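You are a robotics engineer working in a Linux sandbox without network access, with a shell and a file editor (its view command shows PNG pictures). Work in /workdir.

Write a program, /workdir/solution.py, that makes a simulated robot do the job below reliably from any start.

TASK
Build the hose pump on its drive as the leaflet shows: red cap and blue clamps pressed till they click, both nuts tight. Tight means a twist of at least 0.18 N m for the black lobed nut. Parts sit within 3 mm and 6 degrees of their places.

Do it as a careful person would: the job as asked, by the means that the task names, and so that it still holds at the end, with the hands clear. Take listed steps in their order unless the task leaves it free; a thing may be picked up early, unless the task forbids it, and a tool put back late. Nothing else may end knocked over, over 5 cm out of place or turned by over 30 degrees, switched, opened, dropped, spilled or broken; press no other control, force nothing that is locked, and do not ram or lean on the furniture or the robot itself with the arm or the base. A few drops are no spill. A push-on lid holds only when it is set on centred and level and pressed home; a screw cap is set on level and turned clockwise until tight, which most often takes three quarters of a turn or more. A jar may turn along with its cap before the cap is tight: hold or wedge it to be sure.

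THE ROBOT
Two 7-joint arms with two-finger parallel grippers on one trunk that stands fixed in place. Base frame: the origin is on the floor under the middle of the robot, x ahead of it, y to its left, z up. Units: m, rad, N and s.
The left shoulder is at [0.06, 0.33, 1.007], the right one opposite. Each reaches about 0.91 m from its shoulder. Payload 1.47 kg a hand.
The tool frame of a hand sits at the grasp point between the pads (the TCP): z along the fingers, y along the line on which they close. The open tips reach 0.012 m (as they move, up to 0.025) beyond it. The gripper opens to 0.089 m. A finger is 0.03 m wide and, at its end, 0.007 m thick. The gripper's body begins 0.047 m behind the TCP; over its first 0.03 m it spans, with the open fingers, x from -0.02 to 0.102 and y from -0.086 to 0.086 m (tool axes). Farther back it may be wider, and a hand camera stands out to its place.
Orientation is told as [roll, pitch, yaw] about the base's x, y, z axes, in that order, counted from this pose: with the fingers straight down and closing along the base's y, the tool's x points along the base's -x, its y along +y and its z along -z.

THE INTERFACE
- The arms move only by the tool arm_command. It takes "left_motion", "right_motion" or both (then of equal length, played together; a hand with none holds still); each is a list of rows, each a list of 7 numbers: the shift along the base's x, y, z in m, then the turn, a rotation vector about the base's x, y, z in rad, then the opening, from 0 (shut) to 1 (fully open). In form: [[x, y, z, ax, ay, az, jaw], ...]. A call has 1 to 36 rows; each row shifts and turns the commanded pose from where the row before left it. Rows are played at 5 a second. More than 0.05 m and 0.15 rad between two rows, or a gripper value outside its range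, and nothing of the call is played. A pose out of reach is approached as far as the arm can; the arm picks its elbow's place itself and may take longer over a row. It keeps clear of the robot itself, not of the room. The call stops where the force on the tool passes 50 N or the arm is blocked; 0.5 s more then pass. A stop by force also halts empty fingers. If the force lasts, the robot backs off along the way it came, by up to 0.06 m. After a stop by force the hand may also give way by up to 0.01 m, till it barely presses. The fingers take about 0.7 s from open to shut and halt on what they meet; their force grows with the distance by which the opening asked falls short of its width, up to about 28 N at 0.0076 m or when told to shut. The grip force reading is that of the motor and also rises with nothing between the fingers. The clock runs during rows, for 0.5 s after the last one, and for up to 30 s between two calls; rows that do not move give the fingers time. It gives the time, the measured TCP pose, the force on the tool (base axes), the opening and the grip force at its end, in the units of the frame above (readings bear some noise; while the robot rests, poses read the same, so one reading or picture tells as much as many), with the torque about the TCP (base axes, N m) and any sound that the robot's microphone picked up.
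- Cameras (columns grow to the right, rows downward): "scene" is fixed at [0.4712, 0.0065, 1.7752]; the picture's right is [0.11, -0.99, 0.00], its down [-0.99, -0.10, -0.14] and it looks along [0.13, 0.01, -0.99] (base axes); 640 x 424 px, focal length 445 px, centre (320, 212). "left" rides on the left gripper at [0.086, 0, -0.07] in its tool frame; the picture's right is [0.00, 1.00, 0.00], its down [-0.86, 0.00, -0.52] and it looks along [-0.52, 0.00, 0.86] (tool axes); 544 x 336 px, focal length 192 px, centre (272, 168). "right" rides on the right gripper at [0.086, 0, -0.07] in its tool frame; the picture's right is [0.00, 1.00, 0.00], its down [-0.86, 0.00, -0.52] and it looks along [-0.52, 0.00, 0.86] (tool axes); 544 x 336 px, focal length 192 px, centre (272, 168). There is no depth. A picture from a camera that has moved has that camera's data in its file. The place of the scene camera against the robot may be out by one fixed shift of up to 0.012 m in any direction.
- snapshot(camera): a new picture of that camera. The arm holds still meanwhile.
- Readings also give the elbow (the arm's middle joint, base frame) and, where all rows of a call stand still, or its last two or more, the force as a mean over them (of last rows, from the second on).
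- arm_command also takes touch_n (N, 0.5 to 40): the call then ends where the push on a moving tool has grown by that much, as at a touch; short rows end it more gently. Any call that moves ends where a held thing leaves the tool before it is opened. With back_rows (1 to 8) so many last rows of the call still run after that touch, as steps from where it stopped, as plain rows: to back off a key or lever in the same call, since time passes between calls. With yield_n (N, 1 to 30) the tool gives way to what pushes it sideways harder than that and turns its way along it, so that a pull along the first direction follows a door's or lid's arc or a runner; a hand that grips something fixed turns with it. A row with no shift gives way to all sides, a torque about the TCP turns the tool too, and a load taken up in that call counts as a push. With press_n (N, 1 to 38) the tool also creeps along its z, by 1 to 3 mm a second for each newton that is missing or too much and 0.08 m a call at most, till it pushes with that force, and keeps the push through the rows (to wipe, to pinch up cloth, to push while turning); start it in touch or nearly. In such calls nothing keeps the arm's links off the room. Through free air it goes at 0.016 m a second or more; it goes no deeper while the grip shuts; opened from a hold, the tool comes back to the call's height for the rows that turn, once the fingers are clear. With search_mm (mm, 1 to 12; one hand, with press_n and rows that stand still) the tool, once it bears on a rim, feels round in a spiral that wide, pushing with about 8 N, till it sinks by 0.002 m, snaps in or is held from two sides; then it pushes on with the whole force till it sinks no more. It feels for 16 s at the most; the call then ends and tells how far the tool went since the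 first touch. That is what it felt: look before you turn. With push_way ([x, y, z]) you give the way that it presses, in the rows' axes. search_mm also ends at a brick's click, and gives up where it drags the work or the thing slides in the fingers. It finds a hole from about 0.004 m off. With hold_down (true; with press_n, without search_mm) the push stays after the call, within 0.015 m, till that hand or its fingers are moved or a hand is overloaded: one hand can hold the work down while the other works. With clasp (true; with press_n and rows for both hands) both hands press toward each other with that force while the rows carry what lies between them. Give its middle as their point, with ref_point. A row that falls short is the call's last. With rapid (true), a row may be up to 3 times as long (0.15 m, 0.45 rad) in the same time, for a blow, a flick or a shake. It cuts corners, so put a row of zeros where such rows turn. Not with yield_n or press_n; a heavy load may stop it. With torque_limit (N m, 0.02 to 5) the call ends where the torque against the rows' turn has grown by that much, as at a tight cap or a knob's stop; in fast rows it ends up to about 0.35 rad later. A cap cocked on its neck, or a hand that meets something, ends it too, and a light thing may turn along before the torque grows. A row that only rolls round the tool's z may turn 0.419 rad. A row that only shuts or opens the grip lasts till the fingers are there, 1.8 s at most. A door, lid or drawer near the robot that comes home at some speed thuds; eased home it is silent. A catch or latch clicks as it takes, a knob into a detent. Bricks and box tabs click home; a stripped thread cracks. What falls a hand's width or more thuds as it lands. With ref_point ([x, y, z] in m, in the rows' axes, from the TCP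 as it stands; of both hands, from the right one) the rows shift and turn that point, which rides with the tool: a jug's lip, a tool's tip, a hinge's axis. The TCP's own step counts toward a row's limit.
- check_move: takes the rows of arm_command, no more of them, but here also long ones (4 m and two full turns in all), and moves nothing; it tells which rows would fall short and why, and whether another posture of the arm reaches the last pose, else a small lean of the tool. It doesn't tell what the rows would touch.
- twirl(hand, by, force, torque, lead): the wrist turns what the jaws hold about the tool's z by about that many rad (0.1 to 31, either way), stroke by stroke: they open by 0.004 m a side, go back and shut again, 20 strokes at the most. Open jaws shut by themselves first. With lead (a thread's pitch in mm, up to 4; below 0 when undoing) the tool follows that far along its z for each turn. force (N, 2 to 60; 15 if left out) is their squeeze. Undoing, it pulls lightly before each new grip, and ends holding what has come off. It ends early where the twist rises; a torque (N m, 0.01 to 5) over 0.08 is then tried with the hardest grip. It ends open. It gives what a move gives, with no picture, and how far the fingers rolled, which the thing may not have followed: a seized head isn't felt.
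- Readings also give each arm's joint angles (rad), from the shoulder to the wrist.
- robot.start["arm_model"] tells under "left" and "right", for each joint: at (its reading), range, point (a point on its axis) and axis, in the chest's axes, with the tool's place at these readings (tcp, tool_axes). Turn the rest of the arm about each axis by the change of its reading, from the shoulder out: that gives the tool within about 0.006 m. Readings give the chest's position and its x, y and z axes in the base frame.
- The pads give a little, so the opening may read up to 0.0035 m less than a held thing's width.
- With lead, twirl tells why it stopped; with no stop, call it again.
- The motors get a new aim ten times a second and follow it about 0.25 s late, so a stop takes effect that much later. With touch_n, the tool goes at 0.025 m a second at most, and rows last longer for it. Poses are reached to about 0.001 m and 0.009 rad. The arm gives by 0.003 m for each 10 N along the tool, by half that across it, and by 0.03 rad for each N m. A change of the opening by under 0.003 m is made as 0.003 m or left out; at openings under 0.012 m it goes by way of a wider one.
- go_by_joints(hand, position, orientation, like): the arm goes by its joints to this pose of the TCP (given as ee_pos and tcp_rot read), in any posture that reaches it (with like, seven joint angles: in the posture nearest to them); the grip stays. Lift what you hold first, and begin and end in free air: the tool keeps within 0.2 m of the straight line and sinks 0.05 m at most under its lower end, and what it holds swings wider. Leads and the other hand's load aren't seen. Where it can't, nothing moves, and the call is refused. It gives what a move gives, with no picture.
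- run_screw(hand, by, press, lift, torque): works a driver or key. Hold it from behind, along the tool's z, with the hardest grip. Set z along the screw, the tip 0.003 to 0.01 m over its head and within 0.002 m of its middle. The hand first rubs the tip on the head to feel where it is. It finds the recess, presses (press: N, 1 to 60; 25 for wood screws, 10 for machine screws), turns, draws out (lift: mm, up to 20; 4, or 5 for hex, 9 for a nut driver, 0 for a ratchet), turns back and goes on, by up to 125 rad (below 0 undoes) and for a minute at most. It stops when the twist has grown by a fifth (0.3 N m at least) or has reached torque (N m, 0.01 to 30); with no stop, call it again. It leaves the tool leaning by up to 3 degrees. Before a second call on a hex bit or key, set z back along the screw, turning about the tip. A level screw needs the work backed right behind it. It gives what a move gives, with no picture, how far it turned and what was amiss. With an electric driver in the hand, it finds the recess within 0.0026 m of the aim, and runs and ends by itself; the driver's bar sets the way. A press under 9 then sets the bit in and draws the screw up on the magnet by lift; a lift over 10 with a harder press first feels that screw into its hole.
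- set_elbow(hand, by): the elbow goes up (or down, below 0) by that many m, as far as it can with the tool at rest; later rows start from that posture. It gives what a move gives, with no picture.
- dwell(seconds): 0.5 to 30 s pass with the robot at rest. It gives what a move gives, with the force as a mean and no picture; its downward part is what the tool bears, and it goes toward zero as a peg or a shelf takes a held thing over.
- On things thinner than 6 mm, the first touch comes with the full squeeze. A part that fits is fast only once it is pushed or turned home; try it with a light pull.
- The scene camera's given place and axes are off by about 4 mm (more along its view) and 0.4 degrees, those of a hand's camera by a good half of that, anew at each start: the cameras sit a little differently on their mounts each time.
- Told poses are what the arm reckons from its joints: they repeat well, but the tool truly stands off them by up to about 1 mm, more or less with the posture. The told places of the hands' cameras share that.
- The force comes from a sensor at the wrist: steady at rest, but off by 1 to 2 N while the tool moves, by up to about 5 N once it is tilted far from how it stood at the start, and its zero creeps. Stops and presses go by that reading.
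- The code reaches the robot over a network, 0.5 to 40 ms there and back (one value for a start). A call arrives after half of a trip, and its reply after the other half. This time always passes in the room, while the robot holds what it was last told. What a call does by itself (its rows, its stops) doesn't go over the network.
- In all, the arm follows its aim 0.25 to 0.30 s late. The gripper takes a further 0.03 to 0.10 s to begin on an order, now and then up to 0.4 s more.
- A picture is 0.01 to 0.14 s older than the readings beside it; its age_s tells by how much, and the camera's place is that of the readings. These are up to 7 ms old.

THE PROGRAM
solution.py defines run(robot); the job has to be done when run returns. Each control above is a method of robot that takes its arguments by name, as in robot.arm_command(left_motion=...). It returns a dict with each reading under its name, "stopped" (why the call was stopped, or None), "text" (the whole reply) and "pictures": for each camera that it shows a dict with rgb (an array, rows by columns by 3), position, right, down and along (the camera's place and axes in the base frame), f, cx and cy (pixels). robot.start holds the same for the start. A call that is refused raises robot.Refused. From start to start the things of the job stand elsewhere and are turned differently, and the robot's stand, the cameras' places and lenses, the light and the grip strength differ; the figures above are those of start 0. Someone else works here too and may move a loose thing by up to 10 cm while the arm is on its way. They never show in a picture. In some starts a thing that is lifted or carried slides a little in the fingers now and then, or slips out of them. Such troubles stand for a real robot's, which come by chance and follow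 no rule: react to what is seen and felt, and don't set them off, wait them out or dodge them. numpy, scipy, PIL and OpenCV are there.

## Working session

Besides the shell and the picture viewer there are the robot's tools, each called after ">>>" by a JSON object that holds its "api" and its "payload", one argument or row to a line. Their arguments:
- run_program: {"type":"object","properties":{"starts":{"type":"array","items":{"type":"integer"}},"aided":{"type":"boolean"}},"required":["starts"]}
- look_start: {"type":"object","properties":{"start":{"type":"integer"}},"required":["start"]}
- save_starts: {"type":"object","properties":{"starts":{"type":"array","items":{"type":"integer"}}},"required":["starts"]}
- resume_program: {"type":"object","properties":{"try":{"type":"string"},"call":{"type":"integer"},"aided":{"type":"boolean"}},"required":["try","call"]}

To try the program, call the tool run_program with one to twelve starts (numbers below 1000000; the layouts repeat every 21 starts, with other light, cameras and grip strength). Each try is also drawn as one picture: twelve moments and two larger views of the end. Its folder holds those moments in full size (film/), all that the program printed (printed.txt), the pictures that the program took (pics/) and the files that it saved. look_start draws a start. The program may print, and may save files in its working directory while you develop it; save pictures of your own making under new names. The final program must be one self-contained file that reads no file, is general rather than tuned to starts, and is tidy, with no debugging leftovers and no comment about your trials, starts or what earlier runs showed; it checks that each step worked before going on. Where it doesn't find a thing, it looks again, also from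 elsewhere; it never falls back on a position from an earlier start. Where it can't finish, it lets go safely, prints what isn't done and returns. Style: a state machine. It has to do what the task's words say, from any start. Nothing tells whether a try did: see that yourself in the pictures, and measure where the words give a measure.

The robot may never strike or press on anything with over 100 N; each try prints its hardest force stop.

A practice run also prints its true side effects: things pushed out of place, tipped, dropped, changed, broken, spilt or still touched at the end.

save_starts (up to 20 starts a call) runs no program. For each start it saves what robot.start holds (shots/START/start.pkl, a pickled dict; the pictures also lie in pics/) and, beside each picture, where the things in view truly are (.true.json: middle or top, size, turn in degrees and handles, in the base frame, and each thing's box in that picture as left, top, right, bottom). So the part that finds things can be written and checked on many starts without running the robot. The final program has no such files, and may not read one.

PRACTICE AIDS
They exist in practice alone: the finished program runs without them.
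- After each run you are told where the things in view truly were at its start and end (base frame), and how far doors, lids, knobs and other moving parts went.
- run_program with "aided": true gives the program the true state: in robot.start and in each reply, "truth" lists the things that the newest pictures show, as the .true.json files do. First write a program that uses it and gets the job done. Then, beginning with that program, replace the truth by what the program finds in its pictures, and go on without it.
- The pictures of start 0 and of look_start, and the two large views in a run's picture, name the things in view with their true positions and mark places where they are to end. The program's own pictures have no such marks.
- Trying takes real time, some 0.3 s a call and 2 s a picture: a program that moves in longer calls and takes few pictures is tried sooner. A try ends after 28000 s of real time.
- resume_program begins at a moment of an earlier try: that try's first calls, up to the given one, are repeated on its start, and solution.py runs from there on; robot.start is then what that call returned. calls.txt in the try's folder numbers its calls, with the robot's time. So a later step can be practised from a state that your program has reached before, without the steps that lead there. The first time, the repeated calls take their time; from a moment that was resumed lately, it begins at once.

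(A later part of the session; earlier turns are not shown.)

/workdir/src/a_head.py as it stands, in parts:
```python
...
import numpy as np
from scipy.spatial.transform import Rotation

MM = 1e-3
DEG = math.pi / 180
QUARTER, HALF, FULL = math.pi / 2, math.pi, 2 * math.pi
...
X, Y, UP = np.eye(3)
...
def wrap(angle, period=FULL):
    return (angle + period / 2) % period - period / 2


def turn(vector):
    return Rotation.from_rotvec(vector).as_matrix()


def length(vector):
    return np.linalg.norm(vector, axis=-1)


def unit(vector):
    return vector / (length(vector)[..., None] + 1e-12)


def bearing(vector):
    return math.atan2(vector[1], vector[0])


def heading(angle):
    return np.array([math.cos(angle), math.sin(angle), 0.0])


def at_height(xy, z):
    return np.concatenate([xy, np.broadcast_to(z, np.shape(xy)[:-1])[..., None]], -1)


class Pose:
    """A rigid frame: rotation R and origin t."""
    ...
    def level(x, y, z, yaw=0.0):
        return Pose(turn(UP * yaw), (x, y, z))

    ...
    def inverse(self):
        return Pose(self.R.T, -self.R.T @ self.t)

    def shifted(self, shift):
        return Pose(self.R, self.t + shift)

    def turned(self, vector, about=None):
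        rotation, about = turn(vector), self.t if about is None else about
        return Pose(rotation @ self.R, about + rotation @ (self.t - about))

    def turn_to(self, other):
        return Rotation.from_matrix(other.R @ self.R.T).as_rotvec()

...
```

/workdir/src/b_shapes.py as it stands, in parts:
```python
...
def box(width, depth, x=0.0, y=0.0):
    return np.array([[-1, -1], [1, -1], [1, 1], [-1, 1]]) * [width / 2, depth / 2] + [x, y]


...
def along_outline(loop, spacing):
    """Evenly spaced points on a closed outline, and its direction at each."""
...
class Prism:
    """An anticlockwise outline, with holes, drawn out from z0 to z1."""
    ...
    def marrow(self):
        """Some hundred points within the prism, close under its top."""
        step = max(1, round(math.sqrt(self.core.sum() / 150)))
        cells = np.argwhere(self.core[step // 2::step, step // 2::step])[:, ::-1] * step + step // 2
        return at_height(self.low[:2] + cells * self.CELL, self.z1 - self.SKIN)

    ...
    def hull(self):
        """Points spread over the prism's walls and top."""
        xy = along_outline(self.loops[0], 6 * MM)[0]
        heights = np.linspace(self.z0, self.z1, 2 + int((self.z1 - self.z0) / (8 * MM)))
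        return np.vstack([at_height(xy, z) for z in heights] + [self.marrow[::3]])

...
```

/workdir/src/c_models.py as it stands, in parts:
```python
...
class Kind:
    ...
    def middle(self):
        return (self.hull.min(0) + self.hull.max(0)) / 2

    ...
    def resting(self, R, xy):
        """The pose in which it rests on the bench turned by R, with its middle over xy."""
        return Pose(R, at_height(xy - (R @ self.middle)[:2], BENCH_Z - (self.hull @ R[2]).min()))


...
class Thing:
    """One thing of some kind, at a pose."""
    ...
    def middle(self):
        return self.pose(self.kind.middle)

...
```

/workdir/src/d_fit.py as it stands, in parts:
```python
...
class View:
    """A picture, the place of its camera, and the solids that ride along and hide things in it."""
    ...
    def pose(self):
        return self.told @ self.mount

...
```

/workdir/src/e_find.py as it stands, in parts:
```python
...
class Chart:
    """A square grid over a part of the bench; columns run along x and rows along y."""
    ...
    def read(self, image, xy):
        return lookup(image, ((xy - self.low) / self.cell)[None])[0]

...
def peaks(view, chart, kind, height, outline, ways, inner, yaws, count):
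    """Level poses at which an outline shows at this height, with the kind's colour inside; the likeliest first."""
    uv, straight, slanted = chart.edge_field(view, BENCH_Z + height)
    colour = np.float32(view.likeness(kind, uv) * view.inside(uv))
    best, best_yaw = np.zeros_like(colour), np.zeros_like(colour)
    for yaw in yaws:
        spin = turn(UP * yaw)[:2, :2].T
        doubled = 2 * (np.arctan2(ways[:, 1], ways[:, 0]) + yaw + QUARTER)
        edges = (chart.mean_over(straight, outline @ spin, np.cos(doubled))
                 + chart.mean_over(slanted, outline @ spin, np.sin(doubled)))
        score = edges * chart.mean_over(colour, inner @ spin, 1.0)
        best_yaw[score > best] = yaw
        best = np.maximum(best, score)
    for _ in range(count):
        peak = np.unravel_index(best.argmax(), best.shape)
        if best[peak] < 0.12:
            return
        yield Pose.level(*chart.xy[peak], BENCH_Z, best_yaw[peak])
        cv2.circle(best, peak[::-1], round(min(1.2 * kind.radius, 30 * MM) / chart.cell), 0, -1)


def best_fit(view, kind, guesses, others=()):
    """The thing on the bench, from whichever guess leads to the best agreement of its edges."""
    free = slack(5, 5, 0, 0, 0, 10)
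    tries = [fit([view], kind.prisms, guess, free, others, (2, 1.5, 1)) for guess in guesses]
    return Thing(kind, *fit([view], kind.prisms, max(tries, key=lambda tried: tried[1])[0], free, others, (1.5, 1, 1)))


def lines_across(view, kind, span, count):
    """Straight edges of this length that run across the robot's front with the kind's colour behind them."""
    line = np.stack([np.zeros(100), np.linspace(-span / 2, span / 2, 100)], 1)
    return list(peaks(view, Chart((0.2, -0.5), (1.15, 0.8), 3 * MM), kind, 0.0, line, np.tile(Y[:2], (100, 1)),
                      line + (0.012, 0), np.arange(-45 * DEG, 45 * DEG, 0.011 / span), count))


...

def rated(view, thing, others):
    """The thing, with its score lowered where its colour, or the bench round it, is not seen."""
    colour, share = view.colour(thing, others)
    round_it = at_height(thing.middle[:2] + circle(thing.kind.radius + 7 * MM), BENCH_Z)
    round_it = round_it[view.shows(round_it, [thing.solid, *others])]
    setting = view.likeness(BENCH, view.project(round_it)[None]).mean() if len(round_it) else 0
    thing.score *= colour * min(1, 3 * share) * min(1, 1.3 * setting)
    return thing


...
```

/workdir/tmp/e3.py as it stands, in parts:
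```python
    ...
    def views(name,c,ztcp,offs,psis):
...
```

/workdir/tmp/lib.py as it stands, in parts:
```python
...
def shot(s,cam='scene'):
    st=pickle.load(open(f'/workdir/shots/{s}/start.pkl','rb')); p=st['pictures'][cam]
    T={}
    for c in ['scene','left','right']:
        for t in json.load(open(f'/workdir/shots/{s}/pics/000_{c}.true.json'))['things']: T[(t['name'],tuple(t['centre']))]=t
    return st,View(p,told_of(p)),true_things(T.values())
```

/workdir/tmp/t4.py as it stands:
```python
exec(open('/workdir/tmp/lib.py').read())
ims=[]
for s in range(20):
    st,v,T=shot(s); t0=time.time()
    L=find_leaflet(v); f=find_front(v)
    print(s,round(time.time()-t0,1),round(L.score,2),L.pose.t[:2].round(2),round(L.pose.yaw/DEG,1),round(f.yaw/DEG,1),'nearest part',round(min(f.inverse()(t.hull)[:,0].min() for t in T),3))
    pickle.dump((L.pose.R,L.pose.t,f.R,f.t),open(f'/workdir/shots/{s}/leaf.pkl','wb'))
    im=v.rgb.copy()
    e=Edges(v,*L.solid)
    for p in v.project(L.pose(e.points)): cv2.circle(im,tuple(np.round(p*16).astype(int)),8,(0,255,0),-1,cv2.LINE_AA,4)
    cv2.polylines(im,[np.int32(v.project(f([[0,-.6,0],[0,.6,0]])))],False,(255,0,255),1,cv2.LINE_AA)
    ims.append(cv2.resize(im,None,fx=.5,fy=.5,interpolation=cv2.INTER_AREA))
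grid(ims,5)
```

View /workdir/tmp/v.png

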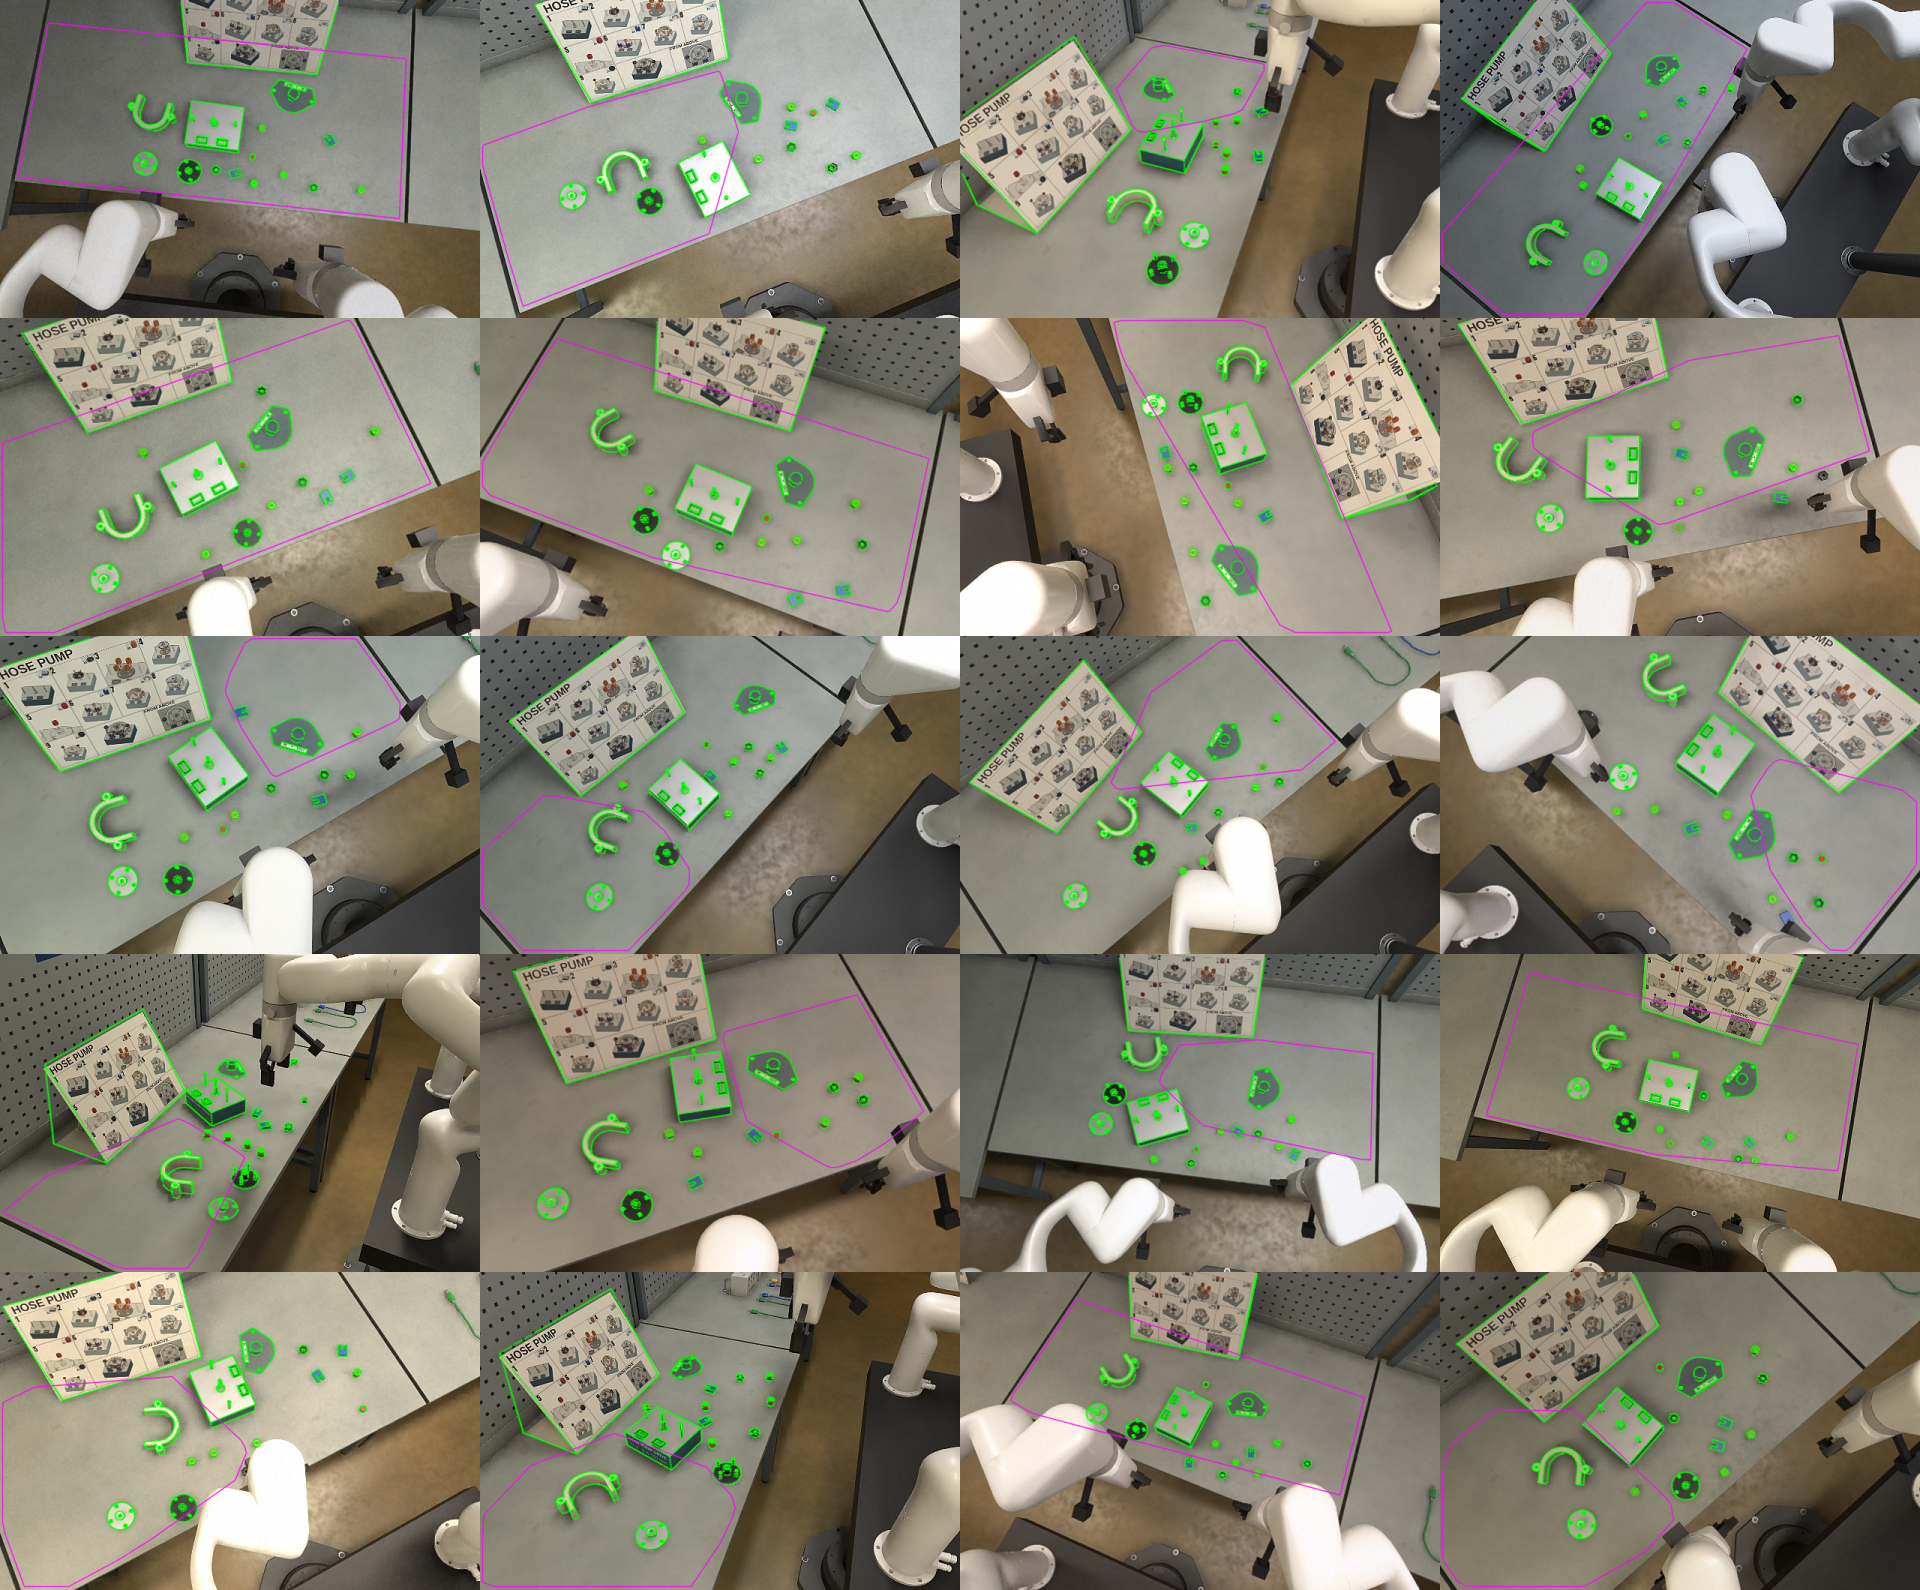

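```bash
cd /workdir; python - <<'E'
s=open('/workdir/src/e_find.py').read()
s=s.replace("round(min(1.2 * kind.radius, 30 * MM) / chart.cell)","round(min(1.2 * length(outline).max(), 30 * MM) / chart.cell)")
open('/workdir/src/e_find.py','w').write(s)
E
python tmp/t4.py
```

```text
0 4.3 0.74 [0.91 0.01] 0.6 0.5 nearest part 0.05
1 4.3 0.79 [1.   0.12] -2.3 0.5 nearest part 0.031
2 4.6 0.49 [0.87 0.29] -5.7 -0.2 nearest part 0.027
3 4.2 0.71 [0.94 0.09] 7.0 0.5 nearest part 0.037
4 4.4 0.77 [0.94 0.18] -0.4 -0.2 nearest part 0.038
5 4.7 0.86 [0.94 0.14] 1.7 0.5 nearest part 0.011
6 4.8 0.63 [0.99 0.15] -1.4 0.5 nearest part 0.019
7 4.3 0.78 [0.92 0.19] 9.1 -0.2 nearest part 0.043
8 4.4 0.83 [0.84 0.37] -9.3 -0.2 nearest part 0.032
9 4.7 0.89 [0.9  0.09] -4.8 0.5 nearest part 0.06
10 4.4 0.84 [0.85 0.36] 13.4 -0.9 nearest part 0.003
11 4.4 0.84 [0.87 0.1 ] 1.0 0.5 nearest part 0.02
12 4.9 0.48 [0.89 0.28] 0.4 -0.2 nearest part 0.022
13 4.7 0.69 [0.98 0.18] 1.0 -0.2 nearest part 0.036
14 4.2 0.85 [0.99 0.24] 3.9 -0.2 nearest part 0.03
15 4.3 0.82 [0.94 0.17] -4.7 0.5 nearest part 0.038
16 4.6 0.84 [0.89 0.24] -9.0 -0.9 nearest part 0.013
17 4.9 0.46 [0.89 0.09] -6.0 -0.2 nearest part 0.019Traceback (most recent call last):
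  File "/workdir/tmp/t4.py", line 6, in <module>
    print(s,round(time.time()-t0,1),round(L.score,2),L.pose.t[:2].round(2),round(L.pose.yaw/DEG,1),round(f.yaw/DEG,1),'nearest part',round(min(f.inverse()(t.hull)[:,0].min() for t in T),3))
                                                                                                         ^^^^^
AttributeError: 'NoneType' object has no attribute 'yaw'
```

```bash
cd /workdir; python - <<'E'
s=open('/workdir/src/e_find.py').read()
a=s.index('def lines_across'); b=s.index('def rated')
s=s[:a]+'''def lines_across(view, kind, span, near, far, count):
    """Straight edges of this length that run across the robot's front with the kind's colour behind them."""
    line = np.stack([np.zeros(100), np.linspace(-span / 2, span / 2, 100)], 1)
    return peaks(view, Chart((near, -0.5), (far, 0.8), 3 * MM), kind, 0.0, line, np.tile(Y[:2], (100, 1)),
                 line + (0.012, 0), np.arange(-30 * DEG, 30 * DEG, 0.008 / span), count)


def find_front(view):
    """A pose on the bench's front edge, with its x pointing into the bench."""
    return next(lines_across(view, BENCH, 0.9, 0.25, 0.7, 1), None)


def find_leaflet(view):
    """The leaflet, by its foot line and then by its whole outline."""
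    guesses = [line @ Pose(t=Y * aside * MM) @ Y_UP
               for line in lines_across(view, LEAFLET, 0.42, 0.65, 1.15, 50) for aside in range(-24, 25, 8)]
    return best_fit(view, LEAFLET, guesses) if guesses else None


'''+s[b:]
open('/workdir/src/e_find.py','w').write(s)
E
sed -i 's/round(f.yaw\/DEG,1),/round(f.yaw\/DEG,1),f.t[:2].round(3),/' tmp/t4.py; python tmp/t4.py
python - <<'E'
import pickle
st=pickle.load(open('/workdir/shots/3/start.pkl','rb'))
p=st['pictures']['left']; print({k:v for k,v in p.items() if k!='rgb'}); print(st['left_ee_pos'],st['left_tcp_rot'],st.keys()); print(st['arm_model']['left'])
V=pickle.load(open('/workdir/runs/008_start8/views.pkl','rb'))
print({k:v for k,v in V[3].items() if k not in('rgb','r')}); print(V[3]['r'])
E
```

```text
0 3.3 0.74 [0.91 0.01] 0.6 0.6 [0.469 0.25 ] nearest part 0.051
1 3.4 0.79 [1.   0.12] -2.3 0.6 [0.526 0.223] nearest part 0.031
2 3.5 0.49 [0.87 0.29] -5.7 -0.5 [ 0.412 -0.047] nearest part 0.027
3 3.5 0.71 [0.94 0.09] 7.0 0.6 [0.475 0.166] nearest part 0.035
4 3.4 0.77 [0.94 0.18] -0.4 0.6 [0.463 0.136] nearest part 0.039
5 3.5 0.86 [0.94 0.14] 1.7 0.6 [0.46  0.199] nearest part 0.011
6 3.6 0.63 [0.99 0.15] -1.4 0.0 [0.529 0.292] nearest part 0.016
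7 3.5 0.78 [0.92 0.19] 9.1 0.6 [0.472 0.154] nearest part 0.041
8 3.5 0.83 [0.84 0.37] -9.3 0.0 [0.415 0.163] nearest part 0.034
9 3.6 0.89 [0.9  0.09] -4.8 0.0 [0.472 0.04 ] nearest part 0.057
10 3.5 0.84 [0.85 0.36] 13.4 -0.5 [0.427 0.19 ] nearest part 0.002
11 3.4 0.84 [0.87 0.1 ] 1.0 0.6 [0.415 0.244] nearest part 0.021
12 3.5 0.48 [0.89 0.28] 0.3 0.0 [0.436 0.019] nearest part 0.021
13 3.4 0.71 [0.98 0.18] 0.8 0.0 [0.523 0.1  ] nearest part 0.038
14 3.4 0.85 [0.99 0.24] 3.9 0.0 [0.514 0.349] nearest part 0.03
15 3.4 0.82 [0.94 0.17] -4.7 0.0 [0.475 0.346] nearest part 0.039
16 3.4 0.84 [0.89 0.24] -9.0 0.0 [0.424 0.082] nearest part 0.017
17 3.5 0.46 [0.89 0.09] -6.0 -0.5 [0.424 0.073] nearest part 0.021
18 3.4 0.85 [0.95 0.21] 8.2 -1.0 [0.484 0.262] nearest part 0.028
19 3.5 0.85 [0.89 0.13] 2.3 0.0 [0.424 0.007] nearest part 0.026
{'position': array([0.2718, 0.1578, 1.1728]), 'right': array([ 0.0012,  1.    , -0.0011]), 'down': array([ 8.557e-01, -4.000e-04,  5.175e-01]), 'along': array([ 0.5175, -0.0015, -0.8557]), 'f': 192.5, 'cx': 272.0, 'cy': 168.0, 'age_s': 0.017}
[0.3585, 0.1574, 1.1029] [0.0, 0.0, 0.0] dict_keys(['stopped', 'text', 'time', 'left_ee_pos', 'left_tcp_rot', 'left_contact_force', 'left_ft_torque', 'left_width', 'left_gripper_force', 'left_joint angles', 'left_elbow', 'right_ee_pos', 'right_tcp_rot', 'right_contact_force', 'right_ft_torque', 'right_width', 'right_gripper_force', 'right_joint angles', 'right_elbow', 'chest position', 'chest axes', 'pictures', 'arm_model'])
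{'at': [1.06762, -0.49323, -0.40108, 2.07345, -0.18605, 1.52838, -2.42391], 'range': [[-3.05433, 3.05433], [-2.02458, 2.05949], [-3.05433, 3.05433], [-0.05236, 3.15905], [-3.05433, 3.05433], [-1.65806, 3.10669], [-3.05433, 3.05433]], 'point': [[0.06, 0.33, 0.0], [0.06, 0.33, 0.0], [-0.0069, 0.4515, 0.2581], [0.0316, 0.4241, 0.281], [0.3012, 0.2076, 0.3426], [0.3012, 0.2076, 0.3426], [0.3584, 0.1576, 0.2456]], 'axis': [[0.0, 0.0, -1.0], [0.8761, 0.4822, 0.0], [0.2283, -0.4148, -0.8808], [0.6407, 0.7452, -0.1849], [-0.7524, 0.6574, 0.0423], [0.658, 0.7531, 0.0], [0.0, 0.0001, 1.0]], 'slides': [False, False, False, False, False, False, False], 'tcp': [0.3584, 0.1576, 0.0958], 'tool_axes': [[-1.0, 0.0004, 0.0], [0.0004, 1.0, -0.0001], [0.0, -0.0001, -1.0]]}
{'position': array([0.5409, 0.4004, 0.8699]), 'right': array([-0.5188, -0.8548, -0.0025]), 'down': array([-0.7334,  0.4435,  0.5152]), 'along': array([-0.4394,  0.2693, -0.857 ]), 'f': 192.5, 'cx': 272.0, 'cy': 168.0, 'age_s': 0.031, 'name': 'rotor135'}
{'stopped': None, 'time': 13.6, 'left_ee_pos': [0.4677, 0.4441, 0.7998], 'left_tcp_rot': [-0.004, 0.002, 2.595], 'left_contact_force': [-0.1, 0.1, -0.4], 'left_mean force': [-0.03, 0.17, -0.19], 'left_ft_torque': [0.0, -0.01, 0.01], 'left_width': 0.0889, 'left_gripper_force': 0.0, 'left_joint angles': [1.805, -0.295, -2.096, 2.4, -0.438, 0.634, -0.497], 'left_elbow': [0.1301, 0.427, 1.28], 'right_ee_pos': [0.453, -0.0943, 1.0334], 'right_tcp_rot': [0.0, 0.0, 0.0], 'right_contact_force': [0.0, 0.2, 0.2], 'right_mean force': [0.1, 0.07, 0.15], 'right_ft_torque': [-0.03, 0.0, 0.01], 'right_width': 0.0889, 'right_gripper_force': 0.0, 'right_joint angles': [0.443, -0.07, 0.093, 1.929, 0.007, 1.285, -2.606], 'right_elbow': [0.086, -0.3121, 1.303], 'chest position': [-0.0001, 0.0002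, 1.0069], 'chest axes': [[1.0, 0.0, 0.0], [0.0, 1.0, 0.0], [0.0, 0.0, 1.0]]}
```

```bash
cd /workdir; df -h /workdir | tail -1
python - <<'E'
s=open('/workdir/src/b_shapes.py').read()
s=s.replace('''        xy = along_outline(self.loops[0], 6 * MM)[0]
        heights = np.linspace(self.z0, self.z1, 2 + int((self.z1 - self.z0) / (8 * MM)))
''','''        spacing = max(5 * MM, (self.high - self.low).max() / 20)
        xy = along_outline(self.loops[0], spacing)[0]
        heights = np.linspace(self.z0, self.z1, 2 + int((self.z1 - self.z0) / (1.5 * spacing)))
''').replace("[self.marrow[::3]]","[self.marrow[::4]]")
open('/workdir/src/b_shapes.py','w').write(s)
E
cat > src/f_arm.py <<'E'
# ---------------------------------------------------------------- the arms

class Setback(Exception):
    """Something did not go as planned."""


JAW = 0.089
TRAVEL_Z = 0.885
UPPER_ARM, FOREARM, WRIST_OFFSET, HAND_LENGTH = 0.2977, 0.3512, 0.076, 0.2468
MAX_STRETCH = 0.641
MAX_TWIST = 2.7
HAND_CAMERA = Pose(Rotation.from_matrix(np.array([[0, 1, 0], [-0.856, 0, -0.517], [-0.517, 0, 0.856]]).T).as_matrix(),
                   (0.086, 0, -0.07))


def tip_reach(opening):
    """How far the fingertips stand out beyond the TCP; they swing on links."""
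    return (math.sqrt(55 ** 2 - (opening / MM / 2 - 9) ** 2) - 30) * MM


@lru_cache(maxsize=None)
def hand_blocks(opening_mm):
    """The hand as blocks (x, y and z ranges in the tool frame): fingers, linkage, palm, body, plug, camera."""
    gap, tip = opening_mm / 2, tip_reach(opening_mm * MM) / MM
    one_side = [((-15.5, 15.5), (gap, gap + 7), (tip - 42, tip)),
                ((-9, 9), (gap + 7, gap + 13), (tip - 42, tip - 14)),
                ((-19, 19), (gap, gap + 19), (-47, tip - 40)),
                ((-12, 12), (gap + 19, gap + 43), (-77, tip - 52))]
    blocks = [block for x, y, z in one_side for block in ((x, y, z), (x, (-y[1], -y[0]), z))]
    return np.array(blocks + [((-22, 22), (-53, 53), (-77, -45)), ((-38, 38), (-58, 58), (-290, -77)),
                              ((-64, -38), (-20, 20), (-130, -88)), ((22, 103), (-22, 22), (-105, -47))])


@lru_cache(maxsize=None)
def hand_screens(opening_mm):
    """The parts of the hand that its own camera sees."""
    return [Prism(box(x[1] - x[0] + 2, y[1] - y[0] + 2, x.mean(), y.mean()), z[0], z[1])
            for x, y, z in hand_blocks(opening_mm)[:-3]]


def tool_pose(position, facing, tilt=0.0):
    """The fingers down with the camera toward a bearing, then tilted so that the camera rises."""
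    x = math.cos(tilt) * heading(facing) + math.sin(tilt) * UP
    y = heading(facing - QUARTER)
    return Pose(np.array([x, y, np.cross(x, y)]).T, position)


def facing_of(tool):
    return bearing(tool.R[:, 1]) + QUARTER


def spun(tool, angle):
    return tool.turned(tool.R[:, 2] * angle)


def eased(count):
    """Shares of a move done after each row; the fastest row covers no more than one part in count."""
    speeds = np.array([0.3, 0.7, *[1.0] * max(count - 2, 0), 0.7, 0.3] if count > 1 else [0.6, 0.4])
    return np.cumsum(speeds) / speeds.sum()


class Arm:
    def __init__(self, robot, name):
        self.robot, self.name = robot, name
        self.side = 1 if name == "left" else -1
        self.shoulder = np.add(robot.start["chest position"], robot.start["arm_model"][name]["point"][0])
        self.mount, self.calibrated = Pose(), False
        self.opening, self.load, self.parked = JAW, None, False
        self.note(robot.start)

    # what the arm can reach

    def azimuth(self, tool):
        return bearing(tool.t - self.shoulder)

    def twist(self, tool):
        return wrap(facing_of(tool) - self.azimuth(tool))

    def posture(self, tool):
        """With the elbow up: the distance from shoulder to wrist, the wrist's bend and roll, wrist and elbow."""
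        axis = tool.R[:, 2]
        flange, elbow = tool.t - HAND_LENGTH * axis, self.shoulder
        for _ in range(2):
            side = unit(elbow - flange - axis * (axis @ (elbow - flange)))
            wrist = flange + WRIST_OFFSET * side
            span = length(wrist - self.shoulder)
            way = (wrist - self.shoulder) / span
            along = min((span ** 2 + UPPER_ARM ** 2 - FOREARM ** 2) / (2 * span), UPPER_ARM)
            elbow = self.shoulder + along * way + math.sqrt(UPPER_ARM ** 2 - along ** 2) * unit(UP - way * way[2])
        bend = math.atan2((elbow - wrist) @ side, (wrist - elbow) @ axis)
        return span, bend, math.atan2(side @ tool.R[:, 1], -side @ tool.R[:, 0]), wrist, elbow

    def reaches(self, tool):
        span, bend, roll, _, _ = self.posture(tool)
        return span < MAX_STRETCH and bend > 0.45 and max(abs(roll), abs(self.twist(tool))) < MAX_TWIST

    def pulled_in(self, tool):
        for _ in range(4):
            tool = tool.shifted(-heading(self.azimuth(tool)) * max(0, self.posture(tool)[0] - MAX_STRETCH + 2 * MM))
        return tool

    def room(self, tool, opening, points):
        """The least distance from hand and forearm to these points."""
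        if not len(points):
            return math.inf
        blocks = hand_blocks(round(opening / MM)) * MM
        local = tool.inverse()(points)
        local = local[(np.abs(local[:, :2]) < 0.13).all(1), None]
        gaps = length(np.maximum(np.maximum(blocks[:, :, 0] - local, local - blocks[:, :, 1]), 0))
        _, _, _, wrist, elbow = self.posture(tool)
        forearm = [point for point in np.linspace(wrist, elbow, 6) if point[2] < 0.98]
        return min([gaps.min(initial=0.03)] + [length(points - point).min() - 0.06 for point in forearm])

    @staticmethod
    def clears_bench(tool, opening):
        blocks = hand_blocks(round(opening / MM)) * MM
        lowest = tool.t[2] + (blocks * tool.R[2, :, None]).min(2).sum(1) - BENCH_Z
        return lowest[:2].min() > 0.5 * MM and lowest[2:].min() > 6 * MM

    # moving

    def note(self, reply):
        """Keeps the readings of a reply."""
        def read(name):
            return reply[f"{self.name}_{name}"]
        self.pose = Pose(Rotation.from_euler("xyz", read("tcp_rot")).as_matrix() @ np.diag([-1, 1, -1]), read("ee_pos"))
        self.width, self.joints = read("width"), np.array(read("joint angles"))
        self.force, self.reply = np.array(read("contact_force")), reply
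        return reply

    def play(self, rows, **options):
        """Plays rows of shift and turn. Tells whether a stop that was asked for ended them."""
        self.parked = False
        rows = [[*map(float, row), float(self.opening / JAW)] for row in rows]
        for first in range(0, len(rows), 36):
            reply = self.note(self.robot.arm_command(**{f"{self.name}_motion": rows[first:first + 36]}, **options))
            if self.load and self.width < self.load.width - 5 * MM:
                self.load = None
                raise Setback("the part slipped out of the fingers")
            if reply["stopped"] and options:
                return True
            if reply["stopped"] or "out of reach" in reply["text"]:
                raise Setback(f"the {self.name} arm was stopped: {reply['stopped'] or 'out of reach'}")
        return False

    def rows_between(self, start, goal, step):
        """Rows along a straight line, turning the way that keeps the wrist within its range."""
        swing = self.twist(goal) + self.azimuth(goal) - self.twist(start) - self.azimuth(start)
        rest = start.turn_to(goal.turned(-UP * swing))
        count = math.ceil(max(length(goal.t - start.t) / step, (abs(swing) + length(rest)) / 0.14))
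        poses = [start] + [start.turned(rest * share).turned(UP * swing * share).shifted((goal.t - start.t) * share)
                           for share in eased(count)]
        return [np.append(b.t - a.t, a.turn_to(b)) for a, b in zip(poses, poses[1:])]

    def move(self, *goals, step=0.045, **options):
        rows, start = [], self.pose
        for goal in goals:
            if goal is goals[-1] or length(goal.t - start.t) > 5 * MM or length(start.turn_to(goal)) > 0.05:
                rows += self.rows_between(start, goal, step)
                start = goal
        return self.play(rows + [np.zeros(6)], **options)

    def spin(self, angle):
        """Rolls about the tool's own axis."""
        shares = np.diff(eased(math.ceil(abs(angle) / 0.4)), prepend=0)
        self.play([np.append(np.zeros(3), self.pose.R[:, 2] * angle * share) for share in shares] + [np.zeros(6)])

    def lower(self, legs, touch):
        """Goes straight down in legs of (distance, step). Tells whether a touch ended it."""
        rows = []
        for distance, step in legs:
            count = math.ceil(distance / step)
            rows += [np.append(-UP * distance / count, np.zeros(3)) for _ in range(count)]
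        return bool(rows) and self.play(rows, touch_n=touch)

    def overhead(self, tool):
        """The same pose at a height where the hand and its load pass over everything."""
        lowest = tool.t[2] - 0.03
        if self.load:
            lowest = min(lowest, self.load.in_hand(tool).hull[:, 2].min())
        return self.pulled_in(tool.shifted(UP * max(0, TRAVEL_Z - lowest)))

    def travel(self, goal):
        """Up, across with the fingers down, and down to the goal."""
        def ways_up(tool):
            raised = self.overhead(tool)
            return [raised, self.overhead(tool_pose(raised.t, facing_of(tool)))]
        self.move(*ways_up(self.pose), *ways_up(goal)[::-1], goal)

    def set_jaws(self, opening):
        self.opening = min(opening, JAW)
        self.play([np.zeros(6)] * 2)

    def release(self, extra):
        self.load = None
        self.set_jaws(self.width + extra)

    def park(self):
        """Goes to the robot's side, out of every camera's way, and takes the posture with the elbow up."""
        if self.parked:
            return
        azimuth = self.side * 70 * DEG
        goal = tool_pose(self.shoulder + 0.4 * heading(azimuth), azimuth)
        if self.pose.t[0] > 0.3 and abs(self.joints[2]) < 1 and abs(self.joints[6]) < MAX_TWIST + 0.1:
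            self.travel(goal)
        if length(self.pose.t - goal.t) > 0.01 or np.abs(self.joints[[2, 4]]).max() > 0.4:
            self.note(self.robot.go_by_joints(hand=self.name, position=goal.t.tolist(),
                                              orientation=[0, 0, wrap(azimuth + HALF)],
                                              like=[-self.side * azimuth * self.side * self.side, 0, 0, 1.9, 0, 1.3, 0]))
        self.parked = True

    def look(self):
        picture = self.robot.snapshot(camera=self.name)["pictures"][self.name]
        return View(picture, self.pose @ HAND_CAMERA, self.mount, [(hand_screens(round(self.width / MM)), self.pose)])


E
python - <<'E'
exec(open('/workdir/tmp/lib.py').read())
sys.path.insert(0,'/workdir/tmp'); from kin import Kin
from scipy.optimize import least_squares
st=pickle.load(open('/workdir/shots/3/start.pkl','rb'))
class R: start=st
for n in ['left','right']:
    a=Arm(R,n); K=Kin(st,n); print(a.shoulder)
    def ik(goal,q0):
        def f(q):
            p,Rm,_,_=K.fk(q); return np.r_[p-goal.t,Pose(Rm).turn_to(goal)*.3,0.02*q[2]]
        r=least_squares(f,q0); return r.x,np.abs(r.fun[:6]).max()
    az=a.side*70*DEG
    for g in [tool_pose(a.shoulder+0.4*heading(az),az),tool_pose((0.6,.2*a.side,.78),1.0),tool_pose((0.6,.2*a.side,.77),1.3,60*DEG),tool_pose((0.6,.2*a.side,.77),-1.7,-30*DEG),tool_pose((0.85,.2*a.side,.77),.5,35*DEG),tool_pose((0.7,.2*a.side,.77),0,45*DEG)]:
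        q,e=ik(g,np.array([-a.side*a.azimuth(g),.3,0,1.5,0,1.2,0])); print(n,q.round(2),round(e,4),np.round(a.posture(g)[:3],3),round(a.twist(g),2),a.reaches(g))
E
```

```text
/dev/vda        252G  1.6G   80G   2% /
[0.06   0.3299 1.007 ]
left [-1.22 -0.26  0.    2.19 -0.    1.21 -0.  ] 0.0 [ 0.407  1.428 -0.   ] 0.0 True
left [ 0.24  0.53  0.    1.88 -0.    0.72  1.24] 0.0 [ 0.48   0.946 -1.236] 1.24 True
left [ 0.58  0.86  0.    1.59 -1.    1.35  2.47] 0.0 [ 0.531  1.468 -2.296] 1.54 True
left [ 0.41  0.67  0.    1.72 -0.61  1.   -0.89] 0.0 [0.509 1.182 1.028] -1.46 True
left [ 0.24  1.22 -0.    0.87 -0.66  0.68  1.18] 0.0 [ 0.629  0.855 -1.021] 0.66 True
left [ 0.35  0.77  0.    1.99  0.61 -0.44 -0.31] 0.0 [ 0.476  0.081 -1.648] 0.2 False
[ 0.06   -0.3301  1.007 ]
right [-1.22 -0.26  0.    2.19 -0.    1.21 -0.  ] 0.0 [ 0.407  1.428 -0.   ] 0.0 True
right [ 0.24  0.54  0.    1.88 -0.    0.72 -0.76] 0.0 [ 0.48   0.946 -0.764] 0.76 True
right [-0.08  0.64  0.    1.99  1.46  1.03 -2.55] 0.0 [ 0.444  1.058 -2.342] 1.06 True
right [ 0.1   0.55 -0.    1.96  0.86  0.7   1.11] 0.0 [0.455 0.849 1.317] -1.94 True
right [ 0.15  1.13  0.    1.08  0.54  0.4  -0.79] 0.0 [ 0.609  0.589 -0.617] 0.34 True
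right [ 0.35  0.77 -0.    1.99  0.61 -0.44 -0.31] 0.0 [0.476 0.081 1.648] -0.2 False
```

```bash
cd /workdir; python - <<'E'
s=open('/workdir/src/f_arm.py').read()
a=s.index('    def park(self)'); b=s.index('    def look(self)')
s=s[:a]+'''    def park(self):
        """Goes to the robot's side, out of the cameras' way, and takes the posture with the elbow up."""
        if self.parked:
            return
        azimuth = self.side * PARK_AZIMUTH
        goal = tool_pose(self.shoulder + 0.4 * heading(azimuth), azimuth)
        if self.pose.t[2] < 0.99:
            self.travel(goal)
        if np.abs(self.joints - PARK_JOINTS).max() > 0.35:
            self.note(self.robot.go_by_joints(hand=self.name, position=goal.t.tolist(),
                                              orientation=[0, 0, wrap(azimuth + HALF)], like=PARK_JOINTS))
        self.parked = True

'''+s[b:]
s=s.replace("MAX_TWIST = 2.7\n","MAX_TWIST = 2.7\nPARK_AZIMUTH = 70 * DEG\nPARK_JOINTS = [-PARK_AZIMUTH, -0.26, 0, 2.19, 0, 1.21, 0]\n")
open('/workdir/src/f_arm.py','w').write(s)
E
cat > src/g_plan.py <<'E'
# ---------------------------------------------------------------- the leaflet's steps, and how to grip for them

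class Step:
    """One part and its seat, on the drive or on the rotor.

    entry: how far over its seat the part first meets what guides it.
    turns: in how many ways, turned about the upright, it fits there.
    """

    def __init__(self, kind, xy, z, entry, turns, on_rotor=False):
        self.kind, self.entry, self.on_rotor = kind, entry * MM, on_rotor
        lie = Y_UP @ Pose(t=(0, 16.5 * MM, -6 * MM)) if kind is CLAMP else Pose()
        self.seats = [Pose.level(*np.multiply(xy, MM), z * MM, k * FULL / turns) @ lie for k in range(turns)]


STEPS = [Step(ROTOR, (0, 0), DECK + 2, 54.5, 4),
         *(Step(ROLLER, xy, 5, 28, 24, on_rotor=True) for xy in PINS),
         Step(PLATE, (0, 0), 26.5, 28, 4, on_rotor=True),
         Step(CAP, (0, 0), 101.5, 11, 24),
         *(Step(CLAMP, xy, DECK, 9, 2) for xy in SOCKETS),
         Step(TRACK, (0, 0), DECK, 52, 1),
         Step(COVER, (0, 0), DECK + 35.5, 16.5, 1),
         *(Step(NUT, xy, DECK + 39.5, 12.5, 24) for xy in STUDS)]
GAP_TO_TAKE, GAP_TO_LEAVE = 16 * MM, 5 * MM
HOVER = 0.05


class Grip:
    """A way for one arm to hold a thing: the tool's pose for it, and the thing's pose in the tool's frame."""

    def __init__(self, arm, thing, pinch, facing, tilt):
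        self.arm, self.kind, self.pinch, self.width, self.tilt = arm, thing.kind, pinch, pinch.width, tilt
        hull, centre = thing.hull, thing.pose(pinch.centre)
        corner = math.copysign(15 * MM, -tilt)
        ahead = corner * max(0.0, 1 - abs(tilt) / (45 * DEG))
        if tilt > 50 * DEG:
            foot = ((hull - centre) @ heading(facing)).max()
            ahead = foot - max(30 * MM * math.cos(tilt) + 3 * MM, 1.25 * foot)
        floor = hull[:, 2].min() + (thing.kind.tips if thing.upright else 1.5 * MM)
        tool = tool_pose(at_height((centre + ahead * heading(facing))[:2], floor), facing, tilt)
        self.tool = tool @ Pose(t=(-corner, 0, -tip_reach(pinch.width)))
        self.held = self.tool.inverse() @ thing.pose

    def in_hand(self, tool):
        return Thing(self.kind, tool @ self.held)

    def tool_at(self, pose):
        """The tool's pose when the held thing has this pose."""
        return pose @ self.held.inverse()


class Plan:
    """To take a thing with a grip and bring it to a pose: on the bench, or as the seat of a step."""

    def __init__(self, thing, grip, goal, seat=None):
        self.thing, self.grip, self.goal, self.seat = thing, grip, goal, seat


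class Bench:
    """What is known to stand where, and what the arms can do about it."""

    def __init__(self, left, right):
        self.left, self.right = left, right
        self.front = self.leaflet = self.drive = None
        self.loose, self.built = [], {}

    def assembly(self):
        """The drive and the parts on it; these are kept relative to the drive."""
        return [self.drive] + [Thing(step.kind, self.drive.pose @ pose) for step, pose in self.built.items()]

    def things(self, without=None):
        things = [self.leaflet, *(self.assembly() if self.drive else ()), *self.loose]
        return [thing for thing in things if thing is not None and thing is not without]

    def solids(self, without=None):
        return [thing.solid for thing in self.things(without)]

    def points(self, without=None):
        return np.vstack([thing.hull for thing in self.things(without)])

    def seat(self, step, index=0):
        return self.drive.pose @ (self.built[STEPS[0]] if step.on_rotor else Pose()) @ step.seats[index]

    def ease(self, arm, tool, opening, points, need, rise=HOVER):
        """How comfortable a pose is for an arm, in mm of room less penalties; None if it will not do."""
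        if not (arm.reaches(tool) and arm.reaches(tool.shifted(UP * rise)) and arm.clears_bench(tool, opening)):
            return None
        room = arm.room(tool, opening, points)
        if room < need:
            return None
        span, _, roll, _, _ = arm.posture(tool)
        return min(room, 15 * MM) / MM - 0.4 * roll ** 2 - max(0, span - 0.62) / (4 * MM)

    def grips(self, thing, arms, tilts):
        """The grips with which the thing can be taken where it lies, the most comfortable first."""
        points, own, rated_grips = self.points(without=thing), thing.hull, []
        for pinch in thing.kind.pinches:
            across = thing.pose.R @ pinch.axis
            if abs(across[2]) > 0.12:
                continue
            for arm, side, tilt in product(arms, (-1, 1), tilts):
                grip = Grip(arm, thing, pinch, bearing(across) + side * QUARTER, tilt * DEG)
                opening = pinch.width + GAP_TO_TAKE
                ease = self.ease(arm, grip.tool, opening, points, 4 * MM)
                if ease is not None and arm.room(grip.tool, opening, own) > 1 * MM:
                    rated_grips.append((ease - 0.12 * abs(tilt), grip))
        return [grip for _, grip in sorted(rated_grips, key=lambda pair: -pair[0])]

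    def building(self, thing, step):
        """A plan that takes the thing straight to its seat, if the left arm can do that."""
        points = self.points(without=thing)
        for grip in self.grips(thing, [self.left], [0]) if thing.upright else ():
            options = []
            for index in range(len(step.seats)):
                tool = grip.tool_at(self.seat(step, index))
                ease = self.ease(self.left, tool, grip.width + GAP_TO_LEAVE, points, 0.8 * MM, step.entry + 0.01)
                if ease is not None:
                    options.append((ease, index))
            if options:
                index = max(options)[1]
                return Plan(thing, grip, self.seat(step, index), index)
        return None

    def spots(self, thing, arm, reach, keep_free):
        """Free places for the thing that both this arm and the left one can get at, the roomiest first."""
        xy = Chart((0.3, -0.25), (0.8, 0.6), 0.01).xy.reshape(-1, 2)
        radius = thing.kind.radius
        far = length(xy - self.left.shoulder[:2])
        usable = ((self.front.inverse()(at_height(xy, 0.0))[:, 0] > radius + 0.015) & (far > 0.38) & (far < 0.68)
                  & (length(xy - arm.shoulder[:2]) < reach))
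        xy = xy[usable]
        room = cKDTree(np.vstack([self.points(without=thing), *keep_free])[:, :2]).query(xy)[0] - radius
        worth = np.where(room > 0.015, np.minimum(room, 0.07) - 0.03 * length(xy - thing.middle[:2]), -1)
        for _ in range(8):
            if not len(worth) or worth.max() < -0.5:
                return
            best = xy[worth.argmax()]
            worth[length(xy - best) < 0.045] = -1
            yield best

    def moves(self, thing, arms, stand_up, keep_free=()):
        """Plans that set the thing down elsewhere on the bench, as it lies or stood up."""
        points = self.points(without=thing)
        for grip in self.grips(thing, arms, [60, 52] if stand_up else [0, 10, 20, 30, 38, 45])[:6]:
            arm, tilt = grip.arm, grip.tilt - QUARTER * stand_up
            if stand_up and not grip.in_hand(tool_pose(grip.tool.t, 0, tilt)).upright:
                continue
            for xy in self.spots(thing, arm, 0.7 + 0.2 * max(tilt, 0), keep_free):
                options = []
                for facing in np.arange(0, FULL, 30 * DEG):
                    goal = thing.kind.resting(tool_pose(grip.tool.t, facing, tilt).R @ grip.held.R, xy)
                    ease = self.ease(arm, grip.tool_at(goal), grip.width + GAP_TO_TAKE, points, 8 * MM)
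                    if ease is not None:
                        options.append((ease, Plan(thing, grip, goal)))
                yield from (plan for _, plan in sorted(options, key=lambda pair: -pair[0]))

    def route(self, thing, step, depth):
        """The first of at most so many moves, after which the thing can be built in."""
        if depth == 0:
            return self.building(thing, step)
        for stand_up in [False] if thing.upright or depth > 1 else [True]:
            for plan in islice(self.moves(thing, [self.left, self.right], stand_up), 40):
                pose, thing.pose = thing.pose, plan.goal
                follows = self.route(thing, step, depth - 1)
                thing.pose = pose
                if follows:
                    return plan
        return None

    def plan_for(self, step):
        things = sorted((thing for thing in self.loose if thing.kind is step.kind),
                        key=lambda thing: (not thing.upright, length(thing.middle - self.left.shoulder)))
        plans = (self.route(thing, step, depth) for depth in range(3) for thing in things)
        return next(filter(None, plans), None)

    def within_reach(self, drive, limit):
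        """Whether the left arm, fingers down, gets over the studs, the sockets and the track's legs."""
        spots = drive(at_height(np.array(STUDS + SOCKETS + [(49, -30), (-49, -30)]) * MM, 0.0))
        return length((spots - self.left.shoulder)[:, :2]).max() < limit

    def drive_shift(self):
        """The slide that brings the drive within reach with the least ado, and the parts in its way."""
        drive, options = self.drive.pose, []
        for xy in Chart((-0.24, -0.16), (0.01, 0.17), 0.01).xy.reshape(-1, 2):
            shift = at_height(xy, 0.0)
            if not self.within_reach(drive.shifted(shift), 0.675):
                continue
            corners = at_height(DRIVE.prisms[0].loops[0], 0.0)
            if self.front.inverse()(drive(corners) + shift)[:, 0].min() < 0.015:
                continue
            lane = cv2.convexHull(np.float32(np.vstack([drive(corners), drive(corners) + shift])[:, :2]))
            in_way = [thing for thing in self.loose if self.near(lane, thing, shift)]
            options.append((length(shift) + 0.04 * len(in_way), shift, in_way))
        return min(options, key=lambda option: option[0])[1:] if options else (None, None)

    def near(self, lane, thing, shift):
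        """Whether a thing lies in the drive's lane, or would end too close to the drive to be taken."""
        gap = -cv2.pointPolygonTest(lane, tuple(map(float, thing.middle[:2])), True) - thing.kind.radius
        closer = length(thing.middle - self.drive.middle - shift) < length(thing.middle - self.drive.middle)
        return gap < (0.015 if closer else 0.004)


E
python - <<'E'
s=open('/workdir/src/a_head.py').read()
s=s.replace("lru_cache\n","lru_cache\nfrom itertools import islice, product\n").replace("from scipy.spatial.transform","from scipy.spatial import cKDTree\nfrom scipy.spatial.transform")
open('/workdir/src/a_head.py','w').write(s)
E
cat > tmp/t5.py <<'E'
exec(open('/workdir/tmp/lib.py').read())
def bench_of(s):
    st,v,T=shot(s)
    class R: start=st
    B=Bench(Arm(R,'left'),Arm(R,'right'))
    a,b,c,d=pickle.load(open(f'/workdir/shots/{s}/leaf.pkl','rb'))
    B.leaflet=Thing(LEAFLET,Pose(a,b)); B.front=Pose(c,d); B.drive=[t for t in T if t.kind is DRIVE][0]; B.loose=[t for t in T if t.kind is not DRIVE]
    return B
for s in map(int,sys.argv[1:]):
    B=bench_of(s); t0=time.time(); out=[]; worst=0
    if not B.within_reach(B.drive.pose,0.69):
        for it in range(8):
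            shift,way=B.drive_shift()
            if shift is None: out.append('NOSHIFT'); break
            if not way:
                g=B.grips(B.drive,[B.left],[0,10,20,30,38,45])
                out.append(f'drag{(shift[:2]*100).round().astype(int)} t{g[0].tilt/DEG:.0f}' if g else 'NOGRIP'); B.drive.pose=B.drive.pose.shifted(shift); break
            lane=[B.drive.hull+shift*k for k in (.33,.66,1)]
            p=next(B.moves(way[0],[B.left,B.right],False,lane),None)
            if p is None: out.append('NOCLEAR '+way[0].kind.name); B.loose.remove(way[0]); continue
            out.append('clear-'+way[0].kind.name); way[0].pose=p.goal
    for step in STEPS:
        o=step.kind.name
        for it in range(4):
            t1=time.time(); p=B.plan_for(step); worst=max(worst,time.time()-t1)
            if p is None:
                o+=':FAIL'; B.built[step]=B.drive.pose.inverse()@B.seat(step); break
            if p.seat is not None:
                B.loose.remove(p.thing); B.built[step]=B.drive.pose.inverse()@p.goal; break
            o+=f':{p.grip.arm.name[0].upper()}{p.grip.tilt/DEG:.0f}'; p.thing.pose=p.goal
        if ':' in o: out.append(o)
    print(s,round(time.time()-t0),round(worst,1),' '.join(out),flush=True)
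E
(python tmp/t5.py $(seq 0 9) > /tmp/a.txt 2>&1 & python tmp/t5.py $(seq 10 19) > /tmp/b.txt 2>&1; wait); cat /tmp/a.txt /tmp/b.txt
```

```text
0 2 0.2 drag[-2  1] t0 roller:R10 roller:R0 clamp:R60 clamp:R0:R60 track:L0 cover:R30 nut:R0 nut:R0
1 2 0.2 drag[-3  2] t0 roller:R0 roller:L20 roller:R0 roller:R10 cap:R0 clamp:R0:R60 clamp:R0:R60 cover:R38 nut:R0 nut:R0
2 1 0.1 drag[-4  5] t0 clamp:R60 clamp:L0:L60 cover:R38 nut:R0
3 1 0.2 rotor:FAIL roller:L10 roller:R0 clamp:R60 clamp:R60 cover:R10 nut:R0
4 1 0.2 drag[-3  1] t0 roller:L20 roller:R0 cap:R20 clamp:L60 clamp:L60 cover:R20 nut:R45
5 1 0.2 clear-nut drag[-2  2] t0 roller:R0 roller:R10 cap:R0 clamp:R60 clamp:R60 cover:R20 nut:R0
6 1 0.2 clear-nut drag[-6  0] t10 roller:L10 clamp:R38:R60 clamp:R30:L60 track:L45 cover:R0
7 1 0.1 clear-rotor drag[-7  0] t0 roller:R30 roller:R0 clamp:R60 clamp:R0:R60 cover:R0 nut:R0 nut:R20
8 2 0.3 drag[-3  2] t0 roller:R30 roller:R0 cap:R30 clamp:L0:R60 clamp:L20:R60
9 1 0.2 drag[-3  4] t0 roller:L30 cap:R10 clamp:L0:R60 clamp:R0:R60 cover:R0 nut:R0
10 1 0.1 roller:R0 clamp:L0:R60 clamp:L0:L60 cover:R0
11 1 0.2 drag[-6  2] t0 cap:R0 clamp:L0:L60 clamp:R0:R60 track:L0 nut:R0 nut:R0
12 1 0.1 clear-clamp clear-clamp drag[-9  0] t0 clamp:L60 clamp:R60 cover:R20 nut:R0
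13 2 0.2 clear-roller clear-roller clear-clamp drag[-20   6] t38 roller:R0 roller:R0 cap:R0 clamp:L60 clamp:L60 cover:R30 nut:R0 nut:R0
14 1 0.1 roller:R10 clamp:L0:L60 clamp:R0:L60 track:L45 cover:R38
15 1 0.2 roller:R0 roller:FAIL clamp:L0:L60 clamp:L0:R60 cover:L30 nut:FAIL
16 2 0.2 clear-roller drag[-12   0] t10 roller:R0 cap:R0 clamp:L60 clamp:R0:R60 cover:R20 nut:R0 nut:R0
17 1 0.1 drag[-3  5] t0 cap:L30 clamp:L60 clamp:R0:L60 cover:R10 nut:R0
18 2 0.2 clear-rotor drag[-3  2] t0 roller:R0 roller:R0 cap:L30 clamp:R10:R60 clamp:R0:R60 cover:R20 nut:R0
19 1 0.2 drag[-6  0] t0 roller:R0 cap:R30 clamp:R0:R60 clamp:R0:R60 cover:R0 nut:R0
```

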